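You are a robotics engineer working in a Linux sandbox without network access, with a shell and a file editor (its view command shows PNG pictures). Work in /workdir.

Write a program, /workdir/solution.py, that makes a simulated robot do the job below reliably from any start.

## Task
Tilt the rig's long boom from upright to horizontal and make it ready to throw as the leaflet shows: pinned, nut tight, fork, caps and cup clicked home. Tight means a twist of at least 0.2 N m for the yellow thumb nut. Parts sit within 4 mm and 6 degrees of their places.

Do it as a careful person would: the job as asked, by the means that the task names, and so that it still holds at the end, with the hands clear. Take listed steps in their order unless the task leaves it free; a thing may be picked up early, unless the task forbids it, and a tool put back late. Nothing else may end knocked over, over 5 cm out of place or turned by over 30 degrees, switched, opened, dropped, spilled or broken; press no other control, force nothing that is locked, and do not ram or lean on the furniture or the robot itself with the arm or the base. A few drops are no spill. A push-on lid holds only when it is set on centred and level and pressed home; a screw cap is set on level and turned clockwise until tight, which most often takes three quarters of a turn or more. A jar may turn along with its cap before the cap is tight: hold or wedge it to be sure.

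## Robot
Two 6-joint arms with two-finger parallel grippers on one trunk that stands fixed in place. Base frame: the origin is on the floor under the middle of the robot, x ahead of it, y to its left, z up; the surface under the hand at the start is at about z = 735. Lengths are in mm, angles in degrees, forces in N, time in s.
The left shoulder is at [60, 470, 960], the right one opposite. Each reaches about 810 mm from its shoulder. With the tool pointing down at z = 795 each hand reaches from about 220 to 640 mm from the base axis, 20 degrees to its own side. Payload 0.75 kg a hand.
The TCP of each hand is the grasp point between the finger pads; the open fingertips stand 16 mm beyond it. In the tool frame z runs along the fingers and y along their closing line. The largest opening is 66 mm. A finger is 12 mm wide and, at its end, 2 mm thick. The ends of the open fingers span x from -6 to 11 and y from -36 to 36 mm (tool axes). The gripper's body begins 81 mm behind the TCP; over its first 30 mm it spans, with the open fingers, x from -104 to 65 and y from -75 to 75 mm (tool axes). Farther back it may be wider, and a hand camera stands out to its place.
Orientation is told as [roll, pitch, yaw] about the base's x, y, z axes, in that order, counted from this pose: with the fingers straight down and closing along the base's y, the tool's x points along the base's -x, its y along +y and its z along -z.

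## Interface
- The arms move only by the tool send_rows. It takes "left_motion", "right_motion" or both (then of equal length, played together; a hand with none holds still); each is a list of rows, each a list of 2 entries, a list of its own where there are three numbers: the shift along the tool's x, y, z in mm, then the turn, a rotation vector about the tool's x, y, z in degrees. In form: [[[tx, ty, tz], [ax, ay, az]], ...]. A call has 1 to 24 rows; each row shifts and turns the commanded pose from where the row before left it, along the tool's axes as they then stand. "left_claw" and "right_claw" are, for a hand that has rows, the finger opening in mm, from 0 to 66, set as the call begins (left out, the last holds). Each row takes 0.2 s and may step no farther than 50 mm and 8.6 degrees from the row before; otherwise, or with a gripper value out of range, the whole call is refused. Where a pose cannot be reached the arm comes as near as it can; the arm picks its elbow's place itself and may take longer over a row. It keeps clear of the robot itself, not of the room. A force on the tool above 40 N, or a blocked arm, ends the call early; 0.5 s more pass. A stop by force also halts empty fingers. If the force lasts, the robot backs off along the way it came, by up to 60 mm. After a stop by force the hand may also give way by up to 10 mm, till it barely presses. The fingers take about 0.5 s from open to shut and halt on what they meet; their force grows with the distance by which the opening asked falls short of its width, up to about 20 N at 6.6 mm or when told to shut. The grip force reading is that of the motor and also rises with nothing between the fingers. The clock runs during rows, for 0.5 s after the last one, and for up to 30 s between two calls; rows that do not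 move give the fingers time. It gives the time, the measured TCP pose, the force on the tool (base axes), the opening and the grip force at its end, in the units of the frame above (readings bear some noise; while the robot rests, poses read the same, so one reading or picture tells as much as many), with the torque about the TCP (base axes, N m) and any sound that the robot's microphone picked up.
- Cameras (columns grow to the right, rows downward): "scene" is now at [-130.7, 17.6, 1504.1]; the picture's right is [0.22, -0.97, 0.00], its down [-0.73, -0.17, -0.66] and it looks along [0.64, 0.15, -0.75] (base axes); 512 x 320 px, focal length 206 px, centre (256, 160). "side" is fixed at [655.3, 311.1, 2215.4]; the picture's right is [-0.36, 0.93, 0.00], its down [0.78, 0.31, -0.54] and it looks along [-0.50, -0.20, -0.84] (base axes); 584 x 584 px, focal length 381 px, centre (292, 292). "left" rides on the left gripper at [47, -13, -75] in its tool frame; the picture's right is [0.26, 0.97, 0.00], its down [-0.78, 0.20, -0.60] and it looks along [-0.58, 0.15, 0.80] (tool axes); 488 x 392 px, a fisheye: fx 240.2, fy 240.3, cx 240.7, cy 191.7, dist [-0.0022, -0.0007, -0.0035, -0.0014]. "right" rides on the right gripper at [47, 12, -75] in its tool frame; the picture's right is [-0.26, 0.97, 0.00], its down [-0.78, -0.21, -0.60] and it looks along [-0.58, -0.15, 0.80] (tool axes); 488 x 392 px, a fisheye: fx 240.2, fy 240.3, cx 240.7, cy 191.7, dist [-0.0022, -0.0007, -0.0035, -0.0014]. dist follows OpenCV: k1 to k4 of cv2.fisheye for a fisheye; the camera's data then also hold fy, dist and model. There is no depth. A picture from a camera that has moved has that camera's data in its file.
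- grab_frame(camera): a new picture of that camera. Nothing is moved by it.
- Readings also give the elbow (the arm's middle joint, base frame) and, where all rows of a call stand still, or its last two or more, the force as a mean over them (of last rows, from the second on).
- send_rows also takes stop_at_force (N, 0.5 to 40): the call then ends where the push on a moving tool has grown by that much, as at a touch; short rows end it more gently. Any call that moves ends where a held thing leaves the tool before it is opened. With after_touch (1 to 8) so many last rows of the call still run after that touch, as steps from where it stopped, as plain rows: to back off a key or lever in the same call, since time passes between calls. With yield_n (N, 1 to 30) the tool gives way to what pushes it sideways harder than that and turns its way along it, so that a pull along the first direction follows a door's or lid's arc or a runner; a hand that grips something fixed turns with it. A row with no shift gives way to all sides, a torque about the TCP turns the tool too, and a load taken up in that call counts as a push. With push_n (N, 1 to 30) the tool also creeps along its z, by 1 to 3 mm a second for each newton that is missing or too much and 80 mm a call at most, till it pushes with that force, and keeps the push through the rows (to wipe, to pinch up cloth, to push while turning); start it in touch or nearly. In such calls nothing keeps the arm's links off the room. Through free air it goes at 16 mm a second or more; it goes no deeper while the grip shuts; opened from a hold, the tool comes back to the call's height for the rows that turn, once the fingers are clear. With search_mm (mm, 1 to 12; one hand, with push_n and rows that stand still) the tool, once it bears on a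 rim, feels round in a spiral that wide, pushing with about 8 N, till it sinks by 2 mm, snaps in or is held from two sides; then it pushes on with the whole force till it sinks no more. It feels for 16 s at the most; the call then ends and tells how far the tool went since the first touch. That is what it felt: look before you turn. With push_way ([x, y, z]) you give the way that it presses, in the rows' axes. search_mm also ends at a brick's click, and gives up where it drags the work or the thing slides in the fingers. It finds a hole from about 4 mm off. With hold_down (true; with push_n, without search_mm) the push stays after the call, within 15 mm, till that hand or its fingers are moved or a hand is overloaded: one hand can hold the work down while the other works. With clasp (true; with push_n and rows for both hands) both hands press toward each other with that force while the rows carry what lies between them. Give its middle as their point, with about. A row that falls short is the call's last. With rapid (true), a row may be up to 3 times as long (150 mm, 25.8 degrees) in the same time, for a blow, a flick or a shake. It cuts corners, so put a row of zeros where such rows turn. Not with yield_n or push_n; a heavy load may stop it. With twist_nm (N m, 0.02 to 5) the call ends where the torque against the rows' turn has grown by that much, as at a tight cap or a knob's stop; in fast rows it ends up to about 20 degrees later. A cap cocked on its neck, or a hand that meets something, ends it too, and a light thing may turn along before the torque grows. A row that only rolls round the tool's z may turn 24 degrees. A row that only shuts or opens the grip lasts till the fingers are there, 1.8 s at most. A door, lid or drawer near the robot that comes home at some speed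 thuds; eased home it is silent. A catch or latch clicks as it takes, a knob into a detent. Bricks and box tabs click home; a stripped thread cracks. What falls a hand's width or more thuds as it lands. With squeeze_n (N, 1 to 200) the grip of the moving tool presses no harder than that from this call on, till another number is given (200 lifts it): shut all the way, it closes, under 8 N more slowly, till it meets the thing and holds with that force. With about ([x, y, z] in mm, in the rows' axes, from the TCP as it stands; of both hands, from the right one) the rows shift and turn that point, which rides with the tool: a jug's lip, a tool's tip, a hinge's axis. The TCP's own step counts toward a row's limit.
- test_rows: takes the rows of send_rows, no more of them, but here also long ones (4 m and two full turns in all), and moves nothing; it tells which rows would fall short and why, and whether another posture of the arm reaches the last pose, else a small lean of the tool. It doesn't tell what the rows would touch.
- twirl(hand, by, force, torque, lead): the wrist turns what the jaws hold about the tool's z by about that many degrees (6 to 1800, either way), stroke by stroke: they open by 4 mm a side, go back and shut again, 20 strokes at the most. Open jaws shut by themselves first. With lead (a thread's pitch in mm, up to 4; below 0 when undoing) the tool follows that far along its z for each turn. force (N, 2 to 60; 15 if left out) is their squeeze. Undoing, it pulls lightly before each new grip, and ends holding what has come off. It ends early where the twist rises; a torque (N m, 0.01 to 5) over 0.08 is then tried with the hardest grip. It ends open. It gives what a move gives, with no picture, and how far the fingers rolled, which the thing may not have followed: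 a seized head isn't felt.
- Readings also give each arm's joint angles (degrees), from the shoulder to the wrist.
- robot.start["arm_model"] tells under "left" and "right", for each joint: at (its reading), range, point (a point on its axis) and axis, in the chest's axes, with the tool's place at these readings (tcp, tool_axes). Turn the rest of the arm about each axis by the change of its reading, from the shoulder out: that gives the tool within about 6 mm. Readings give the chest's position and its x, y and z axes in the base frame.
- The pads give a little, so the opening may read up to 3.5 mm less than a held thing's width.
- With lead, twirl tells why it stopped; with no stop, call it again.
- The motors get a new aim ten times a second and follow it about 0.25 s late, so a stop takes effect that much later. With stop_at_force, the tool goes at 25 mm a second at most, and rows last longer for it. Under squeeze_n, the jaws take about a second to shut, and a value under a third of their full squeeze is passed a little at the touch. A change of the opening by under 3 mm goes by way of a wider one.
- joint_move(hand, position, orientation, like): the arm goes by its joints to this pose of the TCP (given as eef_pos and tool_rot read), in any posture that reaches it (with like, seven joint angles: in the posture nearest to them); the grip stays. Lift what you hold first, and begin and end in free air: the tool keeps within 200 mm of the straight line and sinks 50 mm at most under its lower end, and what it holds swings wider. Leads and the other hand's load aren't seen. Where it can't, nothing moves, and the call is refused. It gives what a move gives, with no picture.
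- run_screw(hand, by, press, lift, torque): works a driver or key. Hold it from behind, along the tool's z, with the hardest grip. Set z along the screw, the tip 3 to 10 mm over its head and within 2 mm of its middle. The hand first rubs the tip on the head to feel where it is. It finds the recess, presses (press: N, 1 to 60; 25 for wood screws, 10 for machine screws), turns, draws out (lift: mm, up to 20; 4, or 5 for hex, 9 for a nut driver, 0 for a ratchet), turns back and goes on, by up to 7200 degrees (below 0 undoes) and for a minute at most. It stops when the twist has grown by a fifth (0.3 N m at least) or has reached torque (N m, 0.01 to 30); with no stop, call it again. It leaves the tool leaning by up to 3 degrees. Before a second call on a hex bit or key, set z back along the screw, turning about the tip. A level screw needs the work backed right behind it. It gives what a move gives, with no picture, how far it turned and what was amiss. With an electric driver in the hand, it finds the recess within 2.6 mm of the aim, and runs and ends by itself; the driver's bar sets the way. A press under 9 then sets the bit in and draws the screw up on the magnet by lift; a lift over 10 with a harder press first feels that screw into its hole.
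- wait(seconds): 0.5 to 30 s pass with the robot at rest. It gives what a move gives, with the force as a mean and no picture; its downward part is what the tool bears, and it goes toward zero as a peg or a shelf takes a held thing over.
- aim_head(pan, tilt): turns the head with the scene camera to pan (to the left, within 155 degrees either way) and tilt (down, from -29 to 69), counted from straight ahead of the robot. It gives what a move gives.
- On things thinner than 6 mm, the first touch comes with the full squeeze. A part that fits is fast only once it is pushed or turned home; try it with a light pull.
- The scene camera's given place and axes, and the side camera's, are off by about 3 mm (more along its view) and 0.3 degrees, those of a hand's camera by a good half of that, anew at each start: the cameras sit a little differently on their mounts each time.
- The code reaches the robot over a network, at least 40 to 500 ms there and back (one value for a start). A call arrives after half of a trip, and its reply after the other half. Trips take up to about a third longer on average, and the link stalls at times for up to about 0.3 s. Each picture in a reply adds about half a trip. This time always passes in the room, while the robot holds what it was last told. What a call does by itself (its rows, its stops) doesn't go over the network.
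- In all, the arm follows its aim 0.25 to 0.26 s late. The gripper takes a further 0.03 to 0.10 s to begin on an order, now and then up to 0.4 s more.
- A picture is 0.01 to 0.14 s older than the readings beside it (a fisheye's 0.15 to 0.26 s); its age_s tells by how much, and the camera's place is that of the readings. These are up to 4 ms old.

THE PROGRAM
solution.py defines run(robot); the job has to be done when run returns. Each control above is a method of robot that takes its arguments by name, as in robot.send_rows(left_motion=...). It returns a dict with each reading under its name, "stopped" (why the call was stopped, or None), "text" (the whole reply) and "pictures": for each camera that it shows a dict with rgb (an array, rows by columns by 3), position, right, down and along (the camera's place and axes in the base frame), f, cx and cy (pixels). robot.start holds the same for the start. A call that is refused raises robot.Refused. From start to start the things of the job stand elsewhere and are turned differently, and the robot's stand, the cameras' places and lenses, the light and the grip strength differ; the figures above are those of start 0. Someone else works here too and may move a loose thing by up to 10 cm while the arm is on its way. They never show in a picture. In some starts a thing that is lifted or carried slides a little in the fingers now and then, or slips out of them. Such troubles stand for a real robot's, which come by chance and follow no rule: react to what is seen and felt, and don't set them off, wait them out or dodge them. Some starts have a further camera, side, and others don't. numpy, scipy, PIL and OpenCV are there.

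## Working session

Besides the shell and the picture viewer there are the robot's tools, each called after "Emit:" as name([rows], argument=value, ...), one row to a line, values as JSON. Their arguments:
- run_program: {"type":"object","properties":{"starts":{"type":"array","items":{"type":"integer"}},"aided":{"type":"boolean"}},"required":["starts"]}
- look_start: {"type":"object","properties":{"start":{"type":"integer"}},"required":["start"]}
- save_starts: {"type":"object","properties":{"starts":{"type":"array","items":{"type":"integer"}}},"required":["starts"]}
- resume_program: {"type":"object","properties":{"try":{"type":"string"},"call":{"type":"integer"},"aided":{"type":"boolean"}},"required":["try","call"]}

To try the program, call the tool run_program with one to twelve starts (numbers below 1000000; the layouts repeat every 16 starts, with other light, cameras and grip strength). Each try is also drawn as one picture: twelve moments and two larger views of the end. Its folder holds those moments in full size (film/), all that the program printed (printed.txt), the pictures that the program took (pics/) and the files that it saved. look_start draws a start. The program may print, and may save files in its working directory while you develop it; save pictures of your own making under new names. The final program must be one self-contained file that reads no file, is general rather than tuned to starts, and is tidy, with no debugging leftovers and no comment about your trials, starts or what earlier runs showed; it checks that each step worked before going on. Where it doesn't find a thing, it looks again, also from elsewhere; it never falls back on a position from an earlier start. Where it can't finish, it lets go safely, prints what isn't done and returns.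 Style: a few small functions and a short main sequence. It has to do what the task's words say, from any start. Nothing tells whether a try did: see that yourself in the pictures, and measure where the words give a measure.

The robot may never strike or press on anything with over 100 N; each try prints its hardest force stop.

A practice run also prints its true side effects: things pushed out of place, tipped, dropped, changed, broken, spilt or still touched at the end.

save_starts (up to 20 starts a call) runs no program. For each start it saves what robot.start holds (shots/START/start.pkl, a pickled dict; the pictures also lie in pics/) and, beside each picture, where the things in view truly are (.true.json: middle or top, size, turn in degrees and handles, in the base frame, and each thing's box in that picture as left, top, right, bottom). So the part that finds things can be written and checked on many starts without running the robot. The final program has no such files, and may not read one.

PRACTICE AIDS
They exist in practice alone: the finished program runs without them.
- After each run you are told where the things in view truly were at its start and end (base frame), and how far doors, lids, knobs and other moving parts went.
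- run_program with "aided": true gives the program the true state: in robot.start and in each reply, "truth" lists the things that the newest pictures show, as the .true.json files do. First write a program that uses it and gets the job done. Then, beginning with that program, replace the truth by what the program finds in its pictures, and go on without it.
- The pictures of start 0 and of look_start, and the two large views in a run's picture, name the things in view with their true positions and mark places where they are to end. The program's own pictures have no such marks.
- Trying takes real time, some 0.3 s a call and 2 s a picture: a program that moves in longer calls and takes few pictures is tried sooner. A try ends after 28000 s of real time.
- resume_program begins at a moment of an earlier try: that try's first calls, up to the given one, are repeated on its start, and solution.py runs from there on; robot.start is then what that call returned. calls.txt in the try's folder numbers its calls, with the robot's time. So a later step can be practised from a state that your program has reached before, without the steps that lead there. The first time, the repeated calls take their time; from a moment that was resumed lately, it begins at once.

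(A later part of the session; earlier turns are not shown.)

View /tmp/m.png

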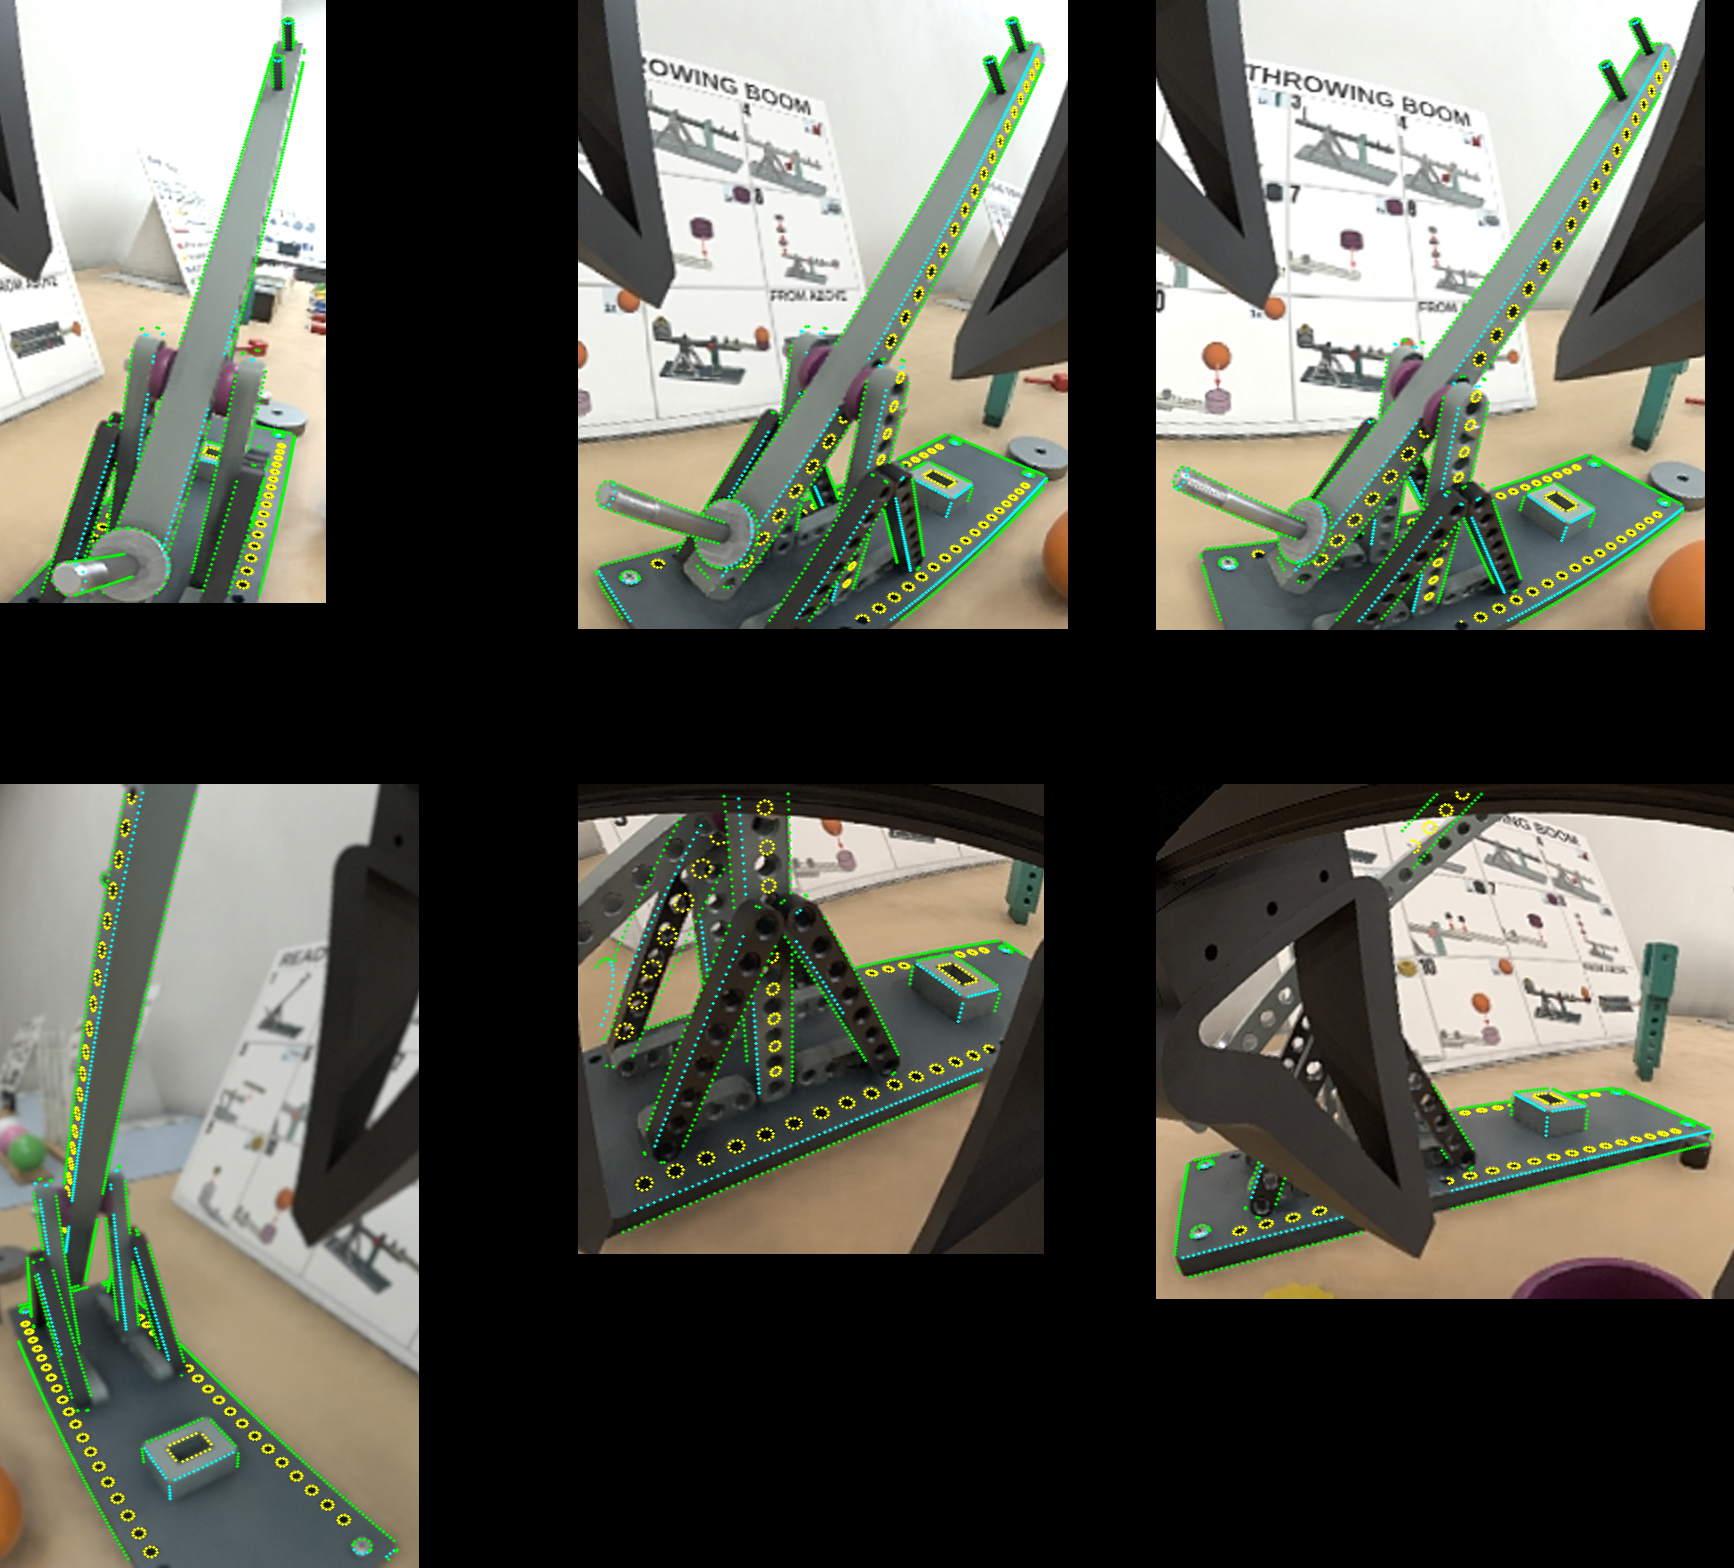

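```bash
cd /workdir; ls; ls w w/src runs; cat w/src/a_geom.py; cat w/src/c_vision.py
```

```text
pics
runs
shots
solution.py
start0
w
runs:
002_start0
003_start0
004_start0
005_start4

w:
__pycache__
base0.py
bundle.py
cam0.py
dev.py
k1.py
kin0.py
mod1.py
mont.py
src
v.py

w/src:
a_geom.py
c_vision.py
"""Ready the throwing boom: fork, boom, pin, extension, caps, cup, discs, nut and ball.

Lengths are in mm and angles in degrees. A pose is a 4 x 4 matrix.
"""
import itertools

import cv2
import numpy as np
from scipy.spatial import ConvexHull
from scipy.spatial.transform import Rotation

X, Y, Z = np.eye(3)
RAD = np.pi / 180
TABLE = 735.0


# ---------------------------------------------------------------- poses

def unit(v):
    v = np.asarray(v, float)
    return v / np.maximum(np.linalg.norm(v, axis=-1, keepdims=True), 1e-9)


def pose(p=(0, 0, 0), R=np.eye(3)):
    T = np.eye(4)
    T[:3, :3], T[:3, 3] = R, p
    return T


def shift(x=0.0, y=0.0, z=0.0):
    return pose((x, y, z))


def turn(vector):
    return pose(R=cv2.Rodrigues(np.asarray(vector, float) * RAD)[0])


def inv(T):
    return pose(-T[:3, 3] @ T[:3, :3], T[:3, :3].T)


def carry(T, points):
    return np.asarray(points, float) @ T[:3, :3].T + T[:3, 3]


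def moved(T, d):
    return pose(T[:3, 3] + d, T[:3, :3])


def twist(x):
    """The pose of a shift and a rotation vector."""
    return pose(x[:3], turn(x[3:6])[:3, :3])


def untwist(T):
    return np.r_[T[:3, 3], Rotation.from_matrix(T[:3, :3]).as_rotvec(degrees=True)]


def angle(a, b):
    return np.arccos(np.clip(unit(a) @ unit(b), -1, 1)) / RAD


def between(a, b):
    """The shortest turn that takes direction a to direction b."""
    axis = np.cross(a, b)
    if np.linalg.norm(axis) < 1e-6:
        axis = np.cross(a, X if abs(unit(a)[0]) < 0.7 else Y)
    return turn(unit(axis) * angle(a, b))


def slope(f, x, h=1e-3):
    f0 = f(x)
    return np.array([(f(x + d) - f0) / h for d in h * np.eye(len(x))]).T


# ---------------------------------------------------------------- shapes

class Shape:
    """Convex solids, for hiding and collision, and samples of their edges, for fitting to pictures.

    An edge sample is a point, its direction, the normals of the two faces that meet there, the
    rounding, its solid and a mark (1 where it is the rim of a dark hole).
    """

    def __init__(self):
        self.planes, self.first = np.zeros((0, 4)), []
        self.edges, self.rounds, self.points = np.zeros((0, 16)), [], np.zeros((0, 3))

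    def hull(self, corners):
        corners = np.asarray(corners, float)
        hull = ConvexHull(corners)
        self.first.append(len(self.planes))
        self.planes = np.vstack([self.planes, np.unique(hull.equations.round(5), axis=0)])
        pairs = {tuple(sorted(p)) for s in hull.simplices for p in itertools.combinations(s, 2)}
        along = np.vstack([np.linspace(corners[a], corners[b], 2 + int(np.linalg.norm(corners[a] - corners[b]) / 6))
                           for a, b in sorted(pairs)])
        self.points = np.vstack([self.points, along[np.unique(along // 5, axis=0, return_index=True)[1]]])
        return self

    def edge(self, points, along, one, other, bevel, step, mark=0):
        rows = np.zeros((len(points), 16))
        rows[:, 0:3], rows[:, 3:6], rows[:, 6:9], rows[:, 9:12] = points, along, one, other
        rows[:, 12:] = bevel, len(self.first) - 1, mark, step
        self.edges = np.vstack([self.edges, rows])

    def line(self, a, b, one, other, bevel=0.0, mark=0):
        a, b = np.asarray(a, float), np.asarray(b, float)
        length = np.linalg.norm(b - a)
        n = max(2, int(length / 2 + 0.37))
        self.edge(a + np.outer((np.arange(n) + 0.5) / n, b - a), unit(b - a), one, other, bevel, length / n, mark)
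        return self

    def box(self, xs, ys, zs, bevel=0.0, T=np.eye(4), drawn=True, corner=1.0):
        span = np.sort(np.array([xs, ys, zs], float))
        self.hull(carry(T, list(itertools.product(*span))))
        for k, a, b in itertools.product(range(3) if drawn else (), (0, 1), (0, 1)):
            i, j = (k + 1) % 3, (k + 2) % 3
            ends = np.zeros((2, 3))
            ends[:, k] = span[k] + np.array([1, -1]) * min(bevel + corner, 0.4 * np.ptp(span[k]))
            ends[:, i], ends[:, j] = span[i, a] + bevel * (1 - 2 * a), span[j, b] + bevel * (1 - 2 * b)
            self.line(*carry(T, ends), T[:3, i] * (2 * a - 1), T[:3, j] * (2 * b - 1), bevel)
        return self

    def circle(self, centre, normal, radius, bevel=0.0, mark=0):
        frame = between(Z, normal)[:3, :3]
        n = max(10, int(radius * 3 + 0.37))
        a = 2 * np.pi * np.arange(n) / n
        out = np.c_[np.cos(a), np.sin(a), 0 * a] @ frame.T
        self.edge(centre + out * (radius - bevel) - frame[:, 2] * bevel, np.cross(frame[:, 2], out), frame[:, 2],
                  -out if mark else out, bevel, 2 * np.pi * radius / n, mark)
        return self

    def holes(self, centres, normal, radius):
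        for centre in centres:
            self.circle(np.asarray(centre, float), normal, radius, mark=1)
        return self

    def rod(self, a, b, radius, bevel=(0.0, 0.0), drawn=True):
        """A cylinder from a to b; a bevel of None leaves that end's rim undrawn."""
        a, b = np.asarray(a, float), np.asarray(b, float)
        t = np.arange(16) * np.pi / 8
        ring = radius * np.c_[np.cos(t), np.sin(t), 0 * t] @ between(Z, b - a)[:3, :3].T
        self.hull(np.vstack([a + ring, b + ring]))
        if drawn:
            axis = unit(b - a)
            for end, normal, rounding in ((a, -axis, bevel[0]), (b, axis, bevel[1])):
                if rounding is not None:
                    self.circle(end, normal, radius, rounding)
            self.rounds.append((a + axis * (bevel[0] or 0), b - axis * (bevel[1] or 0), radius, len(self.first) - 1))
        return self

    def ball(self, centre, radius):
        centre = np.asarray(centre, float)
        self.hull(centre + radius * unit([p for p in itertools.product((-1, -0.4, 0.4, 1), repeat=3) if max(np.abs(p)) == 1]))
        self.rounds.append((centre, centre, radius, len(self.first) - 1))
        return self

    def gap(self, points):
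        """A lower bound of each point's distance from the shape; below zero inside it."""
        return np.maximum.reduceat(points @ self.planes[:, :3].T + self.planes[:, 3], self.first, axis=1).min(axis=1)

    def hides(self, eye, points, grow=0.0, own=None):
        """Which of the points the shape hides from the eye."""
        start = self.planes[:, :3] @ eye + self.planes[:, 3] - grow
        rate = (points - eye) @ self.planes[:, :3].T
        t = -start / np.where(np.abs(rate) < 1e-9, 1e-9, rate)
        enter = np.maximum.reduceat(np.where(rate < 0, t, 0), self.first, axis=1)
        leave = np.minimum.reduceat(np.where(rate >= 0, t, 1), self.first, axis=1)
        hit = (enter < leave) & (enter < 1)
        if own is not None:
            hit[np.arange(len(points)), own] = False
        return hit.any(axis=1)

    def facing(self, eye):
        """Every edge as seen from the eye: points, directions, outward sides, lengths, kinds and solids.

        The kind is 0 for a crease, 1 for an outline, 2 for a hole's rim and -1 for one turned away.
        """
        e = self.edges
        view = unit(eye - e[:, 0:3])
        a, b = np.sum(view * e[:, 6:9], 1), np.sum(view * e[:, 9:12], 1)
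        kind = np.where(e[:, 14] > 0, np.where(a > 0.22, 2, -1), np.where(a * b < 0, 1, np.where(np.minimum(a, b) > 0.15, 0, -1)))
        out = np.where((kind == 1)[:, None], unit(np.abs(b)[:, None] * e[:, 6:9] + np.abs(a)[:, None] * e[:, 9:12]),
                       unit(e[:, 6:9] + e[:, 9:12]))
        rows = [np.c_[e[:, 0:3] + out * e[:, 12:13], e[:, 3:6], np.where(e[:, 14:15] > 0, -e[:, 9:12], out), e[:, 15], kind, e[:, 13]]]
        rows += [round_outline(eye, *one) for one in self.rounds]
        return np.vstack(rows)


def round_outline(eye, a, b, radius, solid):
    """The outline of a cylinder's side, or of a ball, as seen from the eye."""
    length = np.linalg.norm(b - a)
    if length == 0:
        frame = between(Z, eye - a)[:3, :3]
        t = np.arange(80) * np.pi / 40
        sine = min(radius / np.linalg.norm(eye - a), 0.99)
        out = np.c_[np.cos(t) * np.sqrt(1 - sine ** 2), np.sin(t) * np.sqrt(1 - sine ** 2), 0 * t + sine] @ frame.T
        points, along, step = a + radius * out, unit(np.cross(frame[:, 2], out)), radius * np.pi / 40
    else:
        axis, n = (b - a) / length, max(2, int(length / 2 + 0.37))
        flat = eye - a - axis * ((eye - a) @ axis)
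        sine = min(radius / max(np.linalg.norm(flat), 1e-6), 0.99)
        out = np.repeat([unit(flat) * sine + side * np.cross(axis, unit(flat)) * np.sqrt(1 - sine ** 2) for side in (1, -1)], n, 0)
        points = a + np.outer(np.tile((np.arange(n) + 0.5) / n, 2), b - a) + radius * out
        along, step = np.tile(axis, (2 * n, 1)), length / n
    return np.c_[points, along, out, np.tile([step, 1, solid], (len(points), 1))]
from a_geom import *


# ---------------------------------------------------------------- pictures

class View:
    """A picture, its lens and the camera's pose in the base frame."""

    def __init__(self, picture):
        self.rgb = np.asarray(picture["rgb"], np.float32)
        self.smooth = cv2.GaussianBlur(self.rgb, (0, 0), 0.6)
        self.focal = np.array([picture["f"], picture.get("fy", picture["f"])], float)
        self.centre = np.array([picture["cx"], picture["cy"]], float) - 0.5
        self.dist = picture.get("dist")
        axes = Rotation.from_matrix(np.array([picture["right"], picture["down"], picture["along"]]).T)
        self.pose = pose(picture["position"], axes.as_matrix())
        self.fingers = []
        lit = cv2.morphologyEx((self.smooth.max(axis=2) > 5).astype(np.uint8), cv2.MORPH_CLOSE, np.ones((9, 9), np.uint8))
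        self.usable = cv2.erode(lit, np.ones((9, 9), np.uint8), borderValue=0) > 0

    def bent(self, theta):
        return theta * (1 + sum(k * theta ** (2 * i + 2) for i, k in enumerate(self.dist)))

    def project(self, points):
        """Pixels of points given in the camera's frame."""
        if self.dist is None:
            return points[..., :2] / np.maximum(points[..., 2:], 1e-3) * self.focal + self.centre
        r = np.maximum(np.hypot(points[..., 0], points[..., 1]), 1e-9)
        scale = self.bent(np.minimum(np.arctan2(r, points[..., 2]), 1.6)) / r
        return points[..., :2] * scale[..., None] * self.focal + self.centre

    def pixels(self, points):
        return self.project(carry(inv(self.pose), points))

    def rays(self, pixels):
        """Directions in the base frame."""
        flat = (np.asarray(pixels, float) - self.centre) / self.focal
        r = np.maximum(np.linalg.norm(flat, axis=-1, keepdims=True), 1e-9)
        theta = np.arctan(r) if self.dist is None else r
        for _ in range(0 if self.dist is None else 4):
            theta = theta + r - self.bent(np.minimum(theta, 1.4)) - np.maximum(theta - 1.4, 0)
        return np.concatenate([flat / r * np.sin(theta), np.cos(theta)], axis=-1) @ self.pose[:3, :3].T

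    def on_level(self, pixels, height):
        rays = self.rays(pixels)
        return self.pose[:3, 3] + rays * (height - self.pose[2, 3]) / np.minimum(rays[..., 2:], -1e-3)

    def inside(self, pixels):
        col, row = np.round(pixels).astype(int).T
        rows, cols = self.usable.shape
        return (col >= 0) & (col < cols) & (row >= 0) & (row < rows) & self.usable[np.clip(row, 0, rows - 1), np.clip(col, 0, cols - 1)]

    def open_to(self, points, blockers=()):
        """Which points, in the camera's frame, show in the picture; blockers are shapes with poses in that frame."""
        seen = self.inside(self.project(points)) & (points[:, 2] > 1)
        for shape, T, grow in list(blockers) + self.fingers:
            if seen.any():
                back = inv(T)
                seen[seen] = ~shape.hides(back[:3, 3], carry(back, points[seen]), grow)
        return seen


def sample(image, pixels):
    pixels = np.asarray(pixels, np.float32)
    return cv2.remap(image, pixels[..., 0], pixels[..., 1], cv2.INTER_LINEAR, borderMode=cv2.BORDER_REPLICATE)


class Trace:
    """The visible edges of a shape at pose T in the camera's frame, and the picture's edges near each of them."""

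    def __init__(self, view, shape, T, blockers=(), reach=4.0):
        self.view, eye = view, inv(T)[:3, 3]
        rows = shape.facing(eye)
        self.index = np.flatnonzero(rows[:, 10] >= 0)
        self.index = self.index[view.open_to(carry(T, rows[self.index, :3]), blockers)]
        if len(self.index):
            rows_seen = rows[self.index]
            near = rows_seen[:, :3] + 0.5 * unit(eye - rows_seen[:, :3])
            self.index = self.index[~shape.hides(eye, near, 0.25, rows_seen[:, 11].astype(int))]
        rows = rows[self.index]
        self.points, self.kind = rows[:, :3], rows[:, 10]
        self.pixels = view.project(carry(T, self.points))
        along = (view.project(carry(T, self.points + 0.1 * rows[:, 3:6])) - self.pixels) * 10
        out = view.project(carry(T, self.points + 0.1 * rows[:, 6:9])) - self.pixels
        self.normal = unit(np.c_[along[:, 1], -along[:, 0]])
        self.normal *= np.where(np.sum(self.normal * out, 1) < 0, -1, 1)[:, None]
        self.weight = np.minimum(np.linalg.norm(along, axis=1) * rows[:, 9] / 4, 1) * np.where(self.kind == 0, 0.3, 1)
        if len(rows) and reach:
            self.search(reach)

    def profile(self, reach):
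        """The strength of the picture's edges across each sample, every half pixel."""
        steps = np.arange(-reach - 1, reach + 1.01, 0.5)
        line = self.pixels[:, None] + self.normal[:, None] * steps[:, None]
        side = self.normal[:, None, ::-1] * [0.6, -0.6]
        colours = (sample(self.view.smooth, line + side) + sample(self.view.smooth, line - side)) / 2
        change = colours[:, 2:] - colours[:, :-2]
        size = np.where((self.kind == 2)[:, None], np.maximum(change.mean(axis=2), 0), np.sqrt(np.mean(change ** 2, axis=2)))
        return size / (colours.mean(axis=(1, 2))[:, None] + 25)

    def search(self, reach):
        size = self.profile(reach)
        left, mid, right = size[:, :-2], size[:, 1:-1], size[:, 2:]
        peak = np.where((mid > left) & (mid >= right), mid, 0)
        place = np.arange(-reach, reach + 0.01, 0.5) + 0.25 * np.clip((right - left) / np.maximum(2 * mid - left - right, 1e-6), -1, 1)
        best = np.argsort(-peak, axis=1)[:, :3]
        self.places = np.take_along_axis(place, best, 1)
        peak = np.take_along_axis(peak, best, 1)
        self.strength = peak ** 2 / (peak ** 2 + 0.035 ** 2) * np.sqrt(peak / np.maximum(peak[:, :1], 1e-6))

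    def misfit(self, T, width):
        """Each sample's distance from its edge in pixels, its weight, and its slope by a twist of the shape."""
        at = carry(T, self.points)
        pixels = self.view.project(at)
        off = np.sum((pixels - self.pixels) * self.normal, 1)[:, None] - self.places
        trust = self.strength / (1 + (off / width) ** 2) ** 2
        pick = np.arange(len(off)), trust.argmax(axis=1)
        push = np.stack([np.sum((self.view.project(at + 0.05 * axis) - pixels) * self.normal, 1) for axis in T[:3, :3].T], 1) * 20
        return off[pick], trust[pick] * self.weight, np.c_[push, np.cross(self.points, push) * RAD]

    def share(self, T):
        """The share of the visible edges that the picture bears out."""
        return self.misfit(T, 1.5)[1].sum() / self.weight.sum() if len(self.points) else 0.0


PIXEL_NOISE = 0.7


def fit(terms, prior, start=None, reaches=(6, 3, 2)):
    """Fit parameters x to pictures. A term is (view, shape, x -> pose in the camera's frame, x -> blockers).

    prior holds the spread of each parameter about zero, or is an information matrix.
    Returns x, the information that the pictures gave, the share of edges borne out, and their amount.
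    """
    prior = np.diag(1 / np.square(prior, dtype=float)) if np.ndim(prior) == 1 else prior
    x = np.zeros(len(prior)) if start is None else np.array(start, float)
    for reach in reaches:
        traces = [(Trace(view, shape, place(x), blockers(x), reach), place) for view, shape, place, blockers in terms]
        traces = [(trace, place) for trace, place in traces if len(trace.points)]
        chains = [slope(lambda v, back=inv(place(x)): small_twist(back @ place(v)), x) for _, place in traces]
        for width in np.geomspace(reach, max(reach / 3, 1.0), 4):
            told, pull = np.zeros_like(prior), -prior @ x
            for (trace, place), chain in zip(traces, chains):
                off, weight, rate = trace.misfit(place(x), width)
                rate = rate @ chain
                told += rate.T @ (rate * weight[:, None]) / PIXEL_NOISE ** 2
                pull -= rate.T @ (off * weight) / PIXEL_NOISE ** 2
            x = x + np.linalg.solve(told + prior, pull)
    amount = sum(trace.weight.sum() for trace, _ in traces)
    return x, told, sum(trace.share(place(x)) * trace.weight.sum() for trace, place in traces) / max(amount, 1e-6), amount


def small_twist(T):
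    return np.r_[T[:3, 3], np.array([T[2, 1] - T[1, 2], T[0, 2] - T[2, 0], T[1, 0] - T[0, 1]]) / (2 * RAD)]


def edge_maps(view, blur):
    """How strong the picture's edges are across each of eight directions."""
    dx, dy = (cv2.Sobel(view.smooth, cv2.CV_32F, *order) / 8 for order in ((1, 0), (0, 1)))
    level = cv2.GaussianBlur(view.smooth.mean(axis=2), (0, 0), 3) + 25
    maps = []
    for a in np.arange(8) * np.pi / 8:
        across, along = (np.mean((dx * np.cos(b) + dy * np.sin(b)) ** 2, axis=2) / level ** 2 for b in (a, a + np.pi / 2))
        size = np.maximum(across - along, 0) / (across + along + 0.04 ** 2) * view.usable
        size = cv2.GaussianBlur(size.astype(np.float32), (0, 0), blur)
        maps.append(size - 0.7 * cv2.GaussianBlur(size, (0, 0), 6))
    return np.array(maps)


def swings(view, traces, T, limit, count=4):
    """Turns of the camera, best first, that lay the traced shapes on the picture's edges."""
    maps = edge_maps(view, 1.2)
    points = np.vstack([carry(place, trace.points) for trace, place in zip(traces, T)])
    normal, weight = np.vstack([t.normal for t in traces]), np.concatenate([t.weight for t in traces])
    keep = np.searchsorted(np.cumsum(weight), np.linspace(0, weight.sum(), 402)[1:-1])
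    points, way = points[keep], np.round(np.arctan2(normal[keep, 1], normal[keep, 0]) * 8 / np.pi).astype(int) % 8
    frame = between(Z, points.mean(axis=0))[:3, :3]
    flat, roll = np.arange(-limit, limit + 0.01, 0.45), np.arange(-limit, limit + 0.01, 1.5)
    turns = np.array([v for v in itertools.product(flat, flat, roll) if np.linalg.norm(v) <= 1.1 * limit]) @ frame.T
    scores = []
    for some in np.array_split(turns, 1 + len(turns) // 1000):
        pixels = view.project(points.astype(np.float32) @ Rotation.from_rotvec(some, degrees=True).as_matrix().astype(np.float32))
        col, row = (np.clip(np.round(pixels[..., k]).astype(int), 0, maps.shape[2 - k] - 1) for k in (0, 1))
        scores.append(maps[way, row, col].mean(axis=1))
    scores, found = np.concatenate(scores), []
    for _ in range(count):
        found.append(turns[scores.argmax()])
        scores[np.linalg.norm((turns - found[-1]) @ frame * [1, 1, 0.3], axis=1) < 1.0] = -1
    return found
```

```bash
cd /workdir; cat w/mod1.py; cat w/bundle.py; cat w/k1.py; cat w/dev.py; cat w/v.py
```

```text
import sys; sys.path.insert(0,'/workdir/w/src')
from c_vision import *
RP=dict(px=40,py0=-183,py1=73,pb=.5,hx=34,hy=50,hr=2.4,scx=30,sc0=65,sc1=-175,scr=3.6,scz=9.3,sy=-100,sa=16,sb=12,sz=22,sbv=1,ha=8,hb=5,
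 u0=13,u1=21,uw=7,ut=117,ub=.8,uh=20,uhr=2.6,b0=21,b1=29,by0=48,bz0=15,by1=6,bz1=72,bw=6,
 bx=7,bh=7,be0=75,be1=-190,bb=.8,bhr=2.6,bhy=0,s0=-150,s1=-180,sr=3,sh=26,ry=65,rr=4,rh=62,fr=12,fh=10)
def rig(p):
    s=Shape().box((-p['px'],p['px']),(p['py0'],p['py1']),(0,8),p['pb'],corner=2)
    s.holes([(x*p['hx'],p['hy']-10*k,8) for x in (-1,1) for k in range(22)],Z,p['hr'])
    for x in (-1,1):
        for y in (p['sc0'],p['sc1']): s.rod((x*p['scx'],y,8),(x*p['scx'],y,p['scz']),p['scr'],(None,.5))
    s.box((-p['sa'],p['sa']),(p['sy']-p['sb'],p['sy']+p['sb']),(7,p['sz']),p['sbv'])
    for g in (-1,1):
        s.line((g*p['ha'],p['sy']-p['hb']+1,p['sz']),(g*p['ha'],p['sy']+p['hb']-1,p['sz']),Z,-g*X,mark=1)
        s.line((-p['ha']+1,p['sy']+g*p['hb'],p['sz']),(p['ha']-1,p['sy']+g*p['hb'],p['sz']),Z,-g*Y,mark=1)
    for g in (-1,1):
        s.box((g*p['u0'],g*p['u1']),(-p['uw'],p['uw']),(7,p['ut']),p['ub'],corner=5)
        s.holes([(g*p['u1'],0,p['uh']+10*k) for k in range(10)],g*X,p['uhr'])
        for h in (-1,1):
            a,b=np.array([0,h*p['by0'],p['bz0']]),np.array([0,h*p['by1'],p['bz1']])
            T=moved(between(Z,b-a),a)
            s.box((g*p['b0'],g*p['b1']),(-p['bw'],p['bw']),(-5,np.linalg.norm(b-a)+5),.8,T,corner=5)
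        s.box((g*13,g*21),(-55,55),(8,21),drawn=False)
    s.rod((-13,0,100),(13,0,100),10,drawn=False)
    return s
def boom(p):
    s=Shape().box((-p['bx'],p['bx']),(p['be1'],p['be0']),(-p['bh'],p['bh']),p['bb'],corner=3)
    for g in (-1,1): s.holes([(g*p['bx'],p['bhy']+10*k,0) for k in range(-18,8)],g*X,p['bhr'])
    for y in (p['s0'],p['s1']): s.rod((0,y,p['bh']),(0,y,p['sh']),p['sr'],(None,.5))
    s.rod((0,p['ry'],p['bh']),(0,p['ry'],p['fh']),p['fr'],(0,0))
    s.rod((0,p['ry'],p['fh']),(0,p['ry'],p['rh']),p['rr'],(None,.3))
    return s
def finger(g):
    s=Shape()
    s.hull([(x,g*y,z) for x,y,z in [(10,0,15),(0,0,15),(10,2,15),(0,2,15),(19,5,-38),(19,24,-38),(-25,7,-56),(-25,24,-56),(19,7,-56),(19,24,-56)]])
    s.hull([(x,g*y,z) for x,z in [(18,-37),(25,-43),(28,-50),(27,-58),(22,-64),(22,-81),(-22,-81),(-22,-56)] for y in (6.5,24.5)])
    return s
FING=[finger(1),finger(-1)]
def draw(view,items,scale=3,crop=None,gamma=.8):
    im=(255*(np.clip(view.rgb,0,255)/255)**gamma).astype(np.uint8); im=cv2.resize(im,None,fx=scale,fy=scale,interpolation=cv2.INTER_CUBIC)
    P=[]
    for sh,T,bl in items:
        t=Trace(view,sh,T,bl,0)
        for u,k in zip(t.pixels,t.kind): cv2.circle(im,tuple(np.round(((u+.5)*scale-.5)*8).astype(int)),8,[(0,255,255),(0,255,0),(255,255,0)][int(k)],-1,cv2.LINE_AA,3)
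        P.append(t.pixels)
    if crop is not None and sum(map(len,P)):
        P=np.vstack(P);lo=np.maximum((P.min(0)-crop)*scale,0).astype(int);hi=((P.max(0)+crop)*scale).astype(int); im=im[lo[1]:hi[1],lo[0]:hi[0]]
    return im[::-1,::-1] if view.dist is not None else im
def tile(ims,cols,out='/tmp/m.png'):
    from PIL import Image
    h=max(i.shape[0] for i in ims);w=max(i.shape[1] for i in ims);M=np.zeros((h*((len(ims)+cols-1)//cols),w*cols,3),np.uint8)
    for k,i in enumerate(ims): M[(k//cols)*h:(k//cols)*h+i.shape[0],(k%cols)*w:(k%cols)*w+i.shape[1]]=i
    Image.fromarray(M).save(out)
import pickle,glob,time
from dev import rpy
def toolpose(r,side): return pose(r[side+'_eef_pos'],rpy(*r[side+'_tool_rot']))
def mkview(pic,state,side):
    v=View(pic); v.side=side; v.state=state; v.tool=toolpose(state,side); v.read=v.pose.copy(); B=inv(v.pose)@v.tool
    o=state[side+'_opening']; v.fingers=[(FING[0],B@shift(y=o/2),2.5),(FING[1],B@shift(y=-o/2),2.5)]
    return v
def views(run):
    L=pickle.load(open(glob.glob(f'/workdir/runs/{run:03d}_*/log.pkl')[0],'rb')); out=[]
    for n,k,r in L:
        for c,p in r.get('pictures',{}).items():
            if c in('left','right'): out.append(mkview(p,r.get('state',r),c))
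    return out
def locate(v,RIG,BOOM,Tr,ang=55,limit=7):
    Tb=Tr@shift(z=100)@turn([-ang,0,0])
    C=inv(v.pose)
    tr=[Trace(v,RIG,C@Tr,[(BOOM,C@Tb,1)],0),Trace(v,BOOM,C@Tb,[(RIG,C@Tr,1)],0)]
    if sum(t.weight.sum() for t in tr)<20: return None
    best=None
    for s in swings(v,tr,[C@Tr,C@Tb],limit):
        cam=lambda x:inv(v.pose@twist(x))
        terms=[(v,RIG,lambda x:cam(x)@Tr,lambda x:[(BOOM,cam(x)@Tb,1)]),(v,BOOM,lambda x:cam(x)@Tb,lambda x:[(RIG,cam(x)@Tr,1)])]
        r=fit(terms,[10,10,10,4,4,4],np.r_[0,0,0,s],(8,5,3,2))
        if best is None or r[2]*r[3]>best[2]*best[3]: best=r
    v.pose=v.pose@twist(best[0]); v.Tr,v.Tb=Tr,Tb
    return best
from mod1 import *
def bundle(obs,P,free,iters=(6,5,4,3,3,2,2),sig=2.0,posesig=(10,10,10,4,4,4),verbose=True):
    """obs: list of dict(view,T (pose of the assembly in camera), parts=f(P)->list of (shape, rel pose))"""
    P=dict(P);P0=dict(P)
    for reach in iters:
        cache={}
        def get(f,k):
            if (f,k) not in cache:
                Q=dict(P)
                if k: Q[k]+=1e-3
                cache[f,k]=f(Q)
            return cache[f,k]
        n=len(free);H=np.eye(n)/sig**2;g=-np.array([P[k]-P0[k] for k in free])/sig**2;keep=[];res=[]
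        for o in obs:
            parts=get(o['parts'],None);Js=[];Jp=[];r=[];w=[];v=o['view']
            for i,(sh,rel) in enumerate(parts):
                T=o['T']@rel
                t=Trace(v,sh,T,[(s2,o['T']@r2,.5) for j,(s2,r2) in enumerate(parts) if j!=i],reach)
                if not len(t.points):continue
                off,wt,rate=t.misfit(T,max(reach/2.5,.8))
                push=rate[:,:3]@rel[:3,:3].T;pts=carry(rel,t.points)
                Js.append(np.c_[push,np.cross(pts,push)*RAD]);r.append(off);w.append(wt)
                cols=[]
                for k in free:
                    s2,r2=get(o['parts'],k)[i]
                    if np.array_equal(s2.edges,sh.edges) and np.array_equal(r2,rel) and np.array_equal(s2.planes,sh.planes): cols.append(np.zeros(len(pts)));continue
                    rows=s2.facing(inv(T)[:3,3])
                    if len(rows)!=len(sh.facing(inv(T)[:3,3])): cols.append(np.zeros(len(pts)));continue
                    cols.append(np.clip(np.sum((carry(r2,rows[t.index,:3])-pts)*push,1)/1e-3,-30,30))
                Jp.append(np.array(cols).T)
            if not Js: keep.append(None);continue
            Js,Jp,r,w=np.vstack(Js),np.vstack(Jp),np.concatenate(r),np.concatenate(w)*2
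            ps=np.array(o.get('sig',posesig),float); x0=untwist(inv(o['T0'])@o['T']) if 'T0' in o else np.zeros(6)
            A=Js.T@(Js*w[:,None])+np.diag(1/ps**2);B=Js.T@(Jp*w[:,None]);a=-Js.T@(r*w)-x0/ps**2;Ai=np.linalg.inv(A)
            H+=Jp.T@(Jp*w[:,None])-B.T@Ai@B;g+=-Jp.T@(r*w)-B.T@Ai@a;keep.append((Ai,B,a));res.append(np.sqrt((w*r*r).sum()/w.sum()))
        d=np.linalg.solve(H,g)
        for k,x in zip(free,d):P[k]+=x
        for o,k in zip(obs,keep):
            if k:o['T']=o['T']@twist(k[0]@(k[2]-k[1]@d))
    sd=np.sqrt(np.diag(np.linalg.inv(H)))
    if verbose: print('rms',np.round(res,2));print(', '.join('%s=%.2f(%.2f)'%(k,P[k],s) for k,s in zip(free,sd)))
    return P
def show(obs,P,scale=2,cols=3,crop=10):
    ims=[]
    for o in obs:
        parts=o['parts'](P)
        ims.append(draw(o['view'],[(sh,o['T']@rel,[(s2,o['T']@r2,.5) for j,(s2,r2) in enumerate(parts) if j!=i]) for i,(sh,rel) in enumerate(parts)],scale,crop))
    tile(ims,cols)
from dev import *
JI=[0,1,3,4,5,6]
def Rz(a): c,s=np.cos(np.radians(a)),np.sin(np.radians(a)); return np.array([[c,-s,0],[s,c,0],[0,0,1.]])
def Ry(a): c,s=np.cos(np.radians(a)),np.sin(np.radians(a)); return np.array([[c,0,s],[0,1.,0],[-s,0,c]])
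LO=np.array([-175,-104,14,-175,-105,-175.]);HI=np.array([175,70,178,175,126,175.])
class K:
    def __init__(s,side):
        s.side=side;s.sg=-1 if side=='left' else 1; s.sh=np.array([60,-470.*s.sg,960]); s.S=np.array([s.sg,1,1,s.sg,1,s.sg])
    def fk(s,a):
        R1=Rz(a[0]);R2=R1@Ry(a[1]);R3=R2@Ry(a[2]);R4=R3@Rz(a[3]);R5=R4@Ry(a[4]);R6=R5@Rz(a[5])
        e=s.sh+R2@[59.55,0,300];w=e+R3[:,2]*300;p=w+R6[:,2]*199.7
        return p,R6,np.array([s.sh,s.sh,e,w,w,w]),np.array([R1[:,2],R1[:,1],R1[:,1],R3[:,2],R4[:,1],R6[:,2]])
    def iks(s,p,R):
        w=np.array(p)-R[:,2]*199.7-s.sh;a1=np.degrees(np.arctan2(w[1],w[0]));r=np.hypot(w[0],w[1]);d=np.hypot(r,w[2]);L=np.hypot(59.55,300);o=np.degrees(np.arctan2(59.55,300))
        c=(d*d-L*L-9e4)/(600*L)
        if abs(c)>1:return []
        b=np.arccos(c);a2=np.degrees(np.arctan2(r,w[2])-np.arctan2(300*np.sin(b),L+300*np.cos(b)))-o;a3=np.degrees(b)+o
        M=(Rz(a1)@Ry(a2+a3)).T@R;out=[]
        for g in (1,-1):
            a=np.r_[a1,a2,a3,np.degrees([np.arctan2(g*M[1,2],g*M[0,2]),g*np.arccos(np.clip(M[2,2],-1,1)),np.arctan2(g*M[2,1],-g*M[2,0])])]
            out.append(a)
        return out
    def ik(s,p,R,near,lim=True):
        c=[a for a in s.iks(p,R) if not lim or (np.all(a>LO+1) and np.all(a<HI-1))]
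        return min(c,key=lambda a:np.abs(a-near).sum()) if c else None
    def read(s,r):
        a=np.array(r[s.side+'_joint angles'])[JI]*s.S
        return a
class H2(Hand):
    def __init__(s,robot,side):
        s.k=K(side);Hand.__init__(s,robot,side)
    def jm(s,p,R,near=None):
        a=s.k.ik(p,R,s.k.read(s.r) if near is None else near)
        if a is None: print('unreachable',p);return None
        q=a*s.k.S
        try: r=s.robot.joint_move(hand=s.side,position=list(map(float,p)),orientation=torpy(R).tolist(),like=[q[0],q[1],0,q[2],q[3],q[4],q[5]])
        except s.robot.Refused as e: print('refused',p,a,e);return None
        s.take(r);s.cp,s.cR=np.array(p,float),R
        extra=[l for l in r['text'].split('\n') if not l.startswith(('t:','left_','right_','chest','head','left joints','right joints'))]
        print(s.side,'jm',s.cp,a,'qe',(s.k.read(r)-a).round(1),'pe',s.p-s.cp,'t',r['t'],'w%.1f'%r['wall'],r['stopped'],extra)
        return r
    def vw(s,target,R,dist,pix=(0,-22)):
        sg=s.k.sg
        c = np.array([47, 12.5 * sg, -75.]); al = np.array([-.58, -.15 * sg, .8]); dn = np.array([-.78, -.205 * sg, -.6]); rt = np.cross(dn, al)
        d = al + np.tan(np.radians(pix[0])) * rt + np.tan(np.radians(pix[1])) * dn; d /= np.linalg.norm(d)
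        if s.jm(np.array(target) - R @ (c + d * dist), R) is None: return
        return s.robot.grab_frame(camera=s.side)
import numpy as np, cv2, os, sys, time, pickle
from scipy.spatial.transform import Rotation as Rot
np.set_printoptions(precision=1, suppress=True, linewidth=160)
R0 = np.diag([-1., 1., -1.])
def rpy(r, p, y): return Rot.from_euler('xyz', [r, p, y], degrees=True).as_matrix() @ R0
def torpy(R): return Rot.from_matrix(R @ R0.T).as_euler('xyz', degrees=True)
def rv(v): return Rot.from_rotvec(v, degrees=True).as_matrix()
def aim(az, tilt, spin=0):
    "tool leaning by tilt toward azimuth az, spun about its own z"
    return rpy(0, -tilt, az) @ rv([0, 0, spin])
class Log:
    def __init__(s, robot):
        s.robot = robot; s.start = robot.start; s.log = [('start', {}, robot.start)]; s.last = robot.start
        s.Refused = robot.Refused
    def __getattr__(s, n):
        f = getattr(s.robot, n)
        def g(**k):
            t=time.time(); r = f(**k); r['wall']=time.time()-t
            if 't' in r: s.last = r
            else: r['state'] = {a: b for a, b in s.last.items() if a != 'pictures'}
            s.log.append((n, k, r)); return r
        return g
    def save(s): pickle.dump(s.log, open('log.pkl', 'wb'))
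class Hand:
    def __init__(s, robot, side):
        s.robot, s.side = robot, side
        s.take(robot.start); s.cp, s.cR = s.p.copy(), s.R.copy()
    def take(s, r):
        s.r = r
        s.p = np.array(r[s.side + '_eef_pos']); s.R = rpy(*r[s.side + '_tool_rot'])
    def rows(s, p, R, step=40, ang=7.5):
        d = np.array(p, float) - s.cp
        rv = Rot.from_matrix(s.cR.T @ R).as_rotvec(degrees=True)
        n = int(max(1, np.ceil(np.linalg.norm(d) / step), np.ceil(np.linalg.norm(rv) / ang)))
        dR = Rot.from_rotvec(rv / n, degrees=True).as_matrix()
        out = []; C = s.cR
        for i in range(n):
            out.append([(C.T @ d / n).tolist(), (rv / n).tolist()]); C = C @ dR
        return out
    def go(s, p, R=None, claw=None, step=40, still=0, **kw):
        R = s.cR if R is None else R
        rows = s.rows(p, R, step) + [[[0,0,0],[0,0,0]]]*still
        for i in range(0, len(rows), 24):
            a = {s.side + '_motion': rows[i:i + 24]}
            if claw is not None: a[s.side + '_claw'] = claw
            r = s.robot.send_rows(**a, **kw)
        s.cp, s.cR = np.array(p, float), R
        s.take(r)
        extra=[l for l in r['text'].split('\n') if not l.startswith(('t:','left_','right_','chest','head','left joints','right joints'))]
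        print(s.side, 'go', s.cp, torpy(R), '->', s.p-s.cp, Rot.from_matrix(s.R@R.T).as_rotvec(degrees=True), 'F', r[s.side + '_wrist_force'], 'o', r[s.side+'_opening'], r['stopped'], 't', r['t'], 'w%.1f'%r.get('wall',0), extra)
        if np.linalg.norm(s.p - s.cp) > 20 or r['stopped']: s.cp, s.cR = s.p.copy(), s.R.copy()
        return r
    def view(s, target, R, dist, pix=(0, -25), **kw):
        "put the target at this distance and at these angles in the picture"
        sg = -1 if s.side == 'left' else 1
        c = np.array([47, 12.5 * sg, -75.]); al = np.array([-.58, -.15 * sg, .8]); dn = np.array([-.78, -.205 * sg, -.6]); rt = np.cross(dn, al)
        d = al + np.tan(np.radians(pix[0])) * rt + np.tan(np.radians(pix[1])) * dn; d /= np.linalg.norm(d)
        s.go(np.array(target) - R @ (c + d * dist), R, still=2, **kw)
        return s.robot.grab_frame(camera=s.side)
import sys,glob
from PIL import Image, ImageDraw
run=glob.glob(f'/workdir/runs/{int(sys.argv[1]):03d}_*')[0]; cols=int(sys.argv[2]); sc=float(sys.argv[3])
ims=[]
for n in sys.argv[4:]:
    crop=None
    if ':' in n: n,c=n.split(':'); crop=tuple(map(int,c.split(',')))
    f=glob.glob(f'{run}/pics/{int(n):03d}_*.png')[0]
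    im=Image.open(f).convert('RGB')
    if 'left' in f or 'right' in f: im=im.rotate(180)
    if crop: im=im.crop(crop)
    im=im.resize((int(im.width*sc),int(im.height*sc)),Image.LANCZOS)
    ImageDraw.Draw(im).text((2,2),f.split('/')[-1],fill=(255,0,0)); ims.append(im)
w=max(i.width for i in ims);h=max(i.height for i in ims)
M=Image.new('RGB',(w*cols,h*((len(ims)+cols-1)//cols)))
for k,i in enumerate(ims): M.paste(i,((k%cols)*w,(k//cols)*h))
M.save('/tmp/m.png')
```

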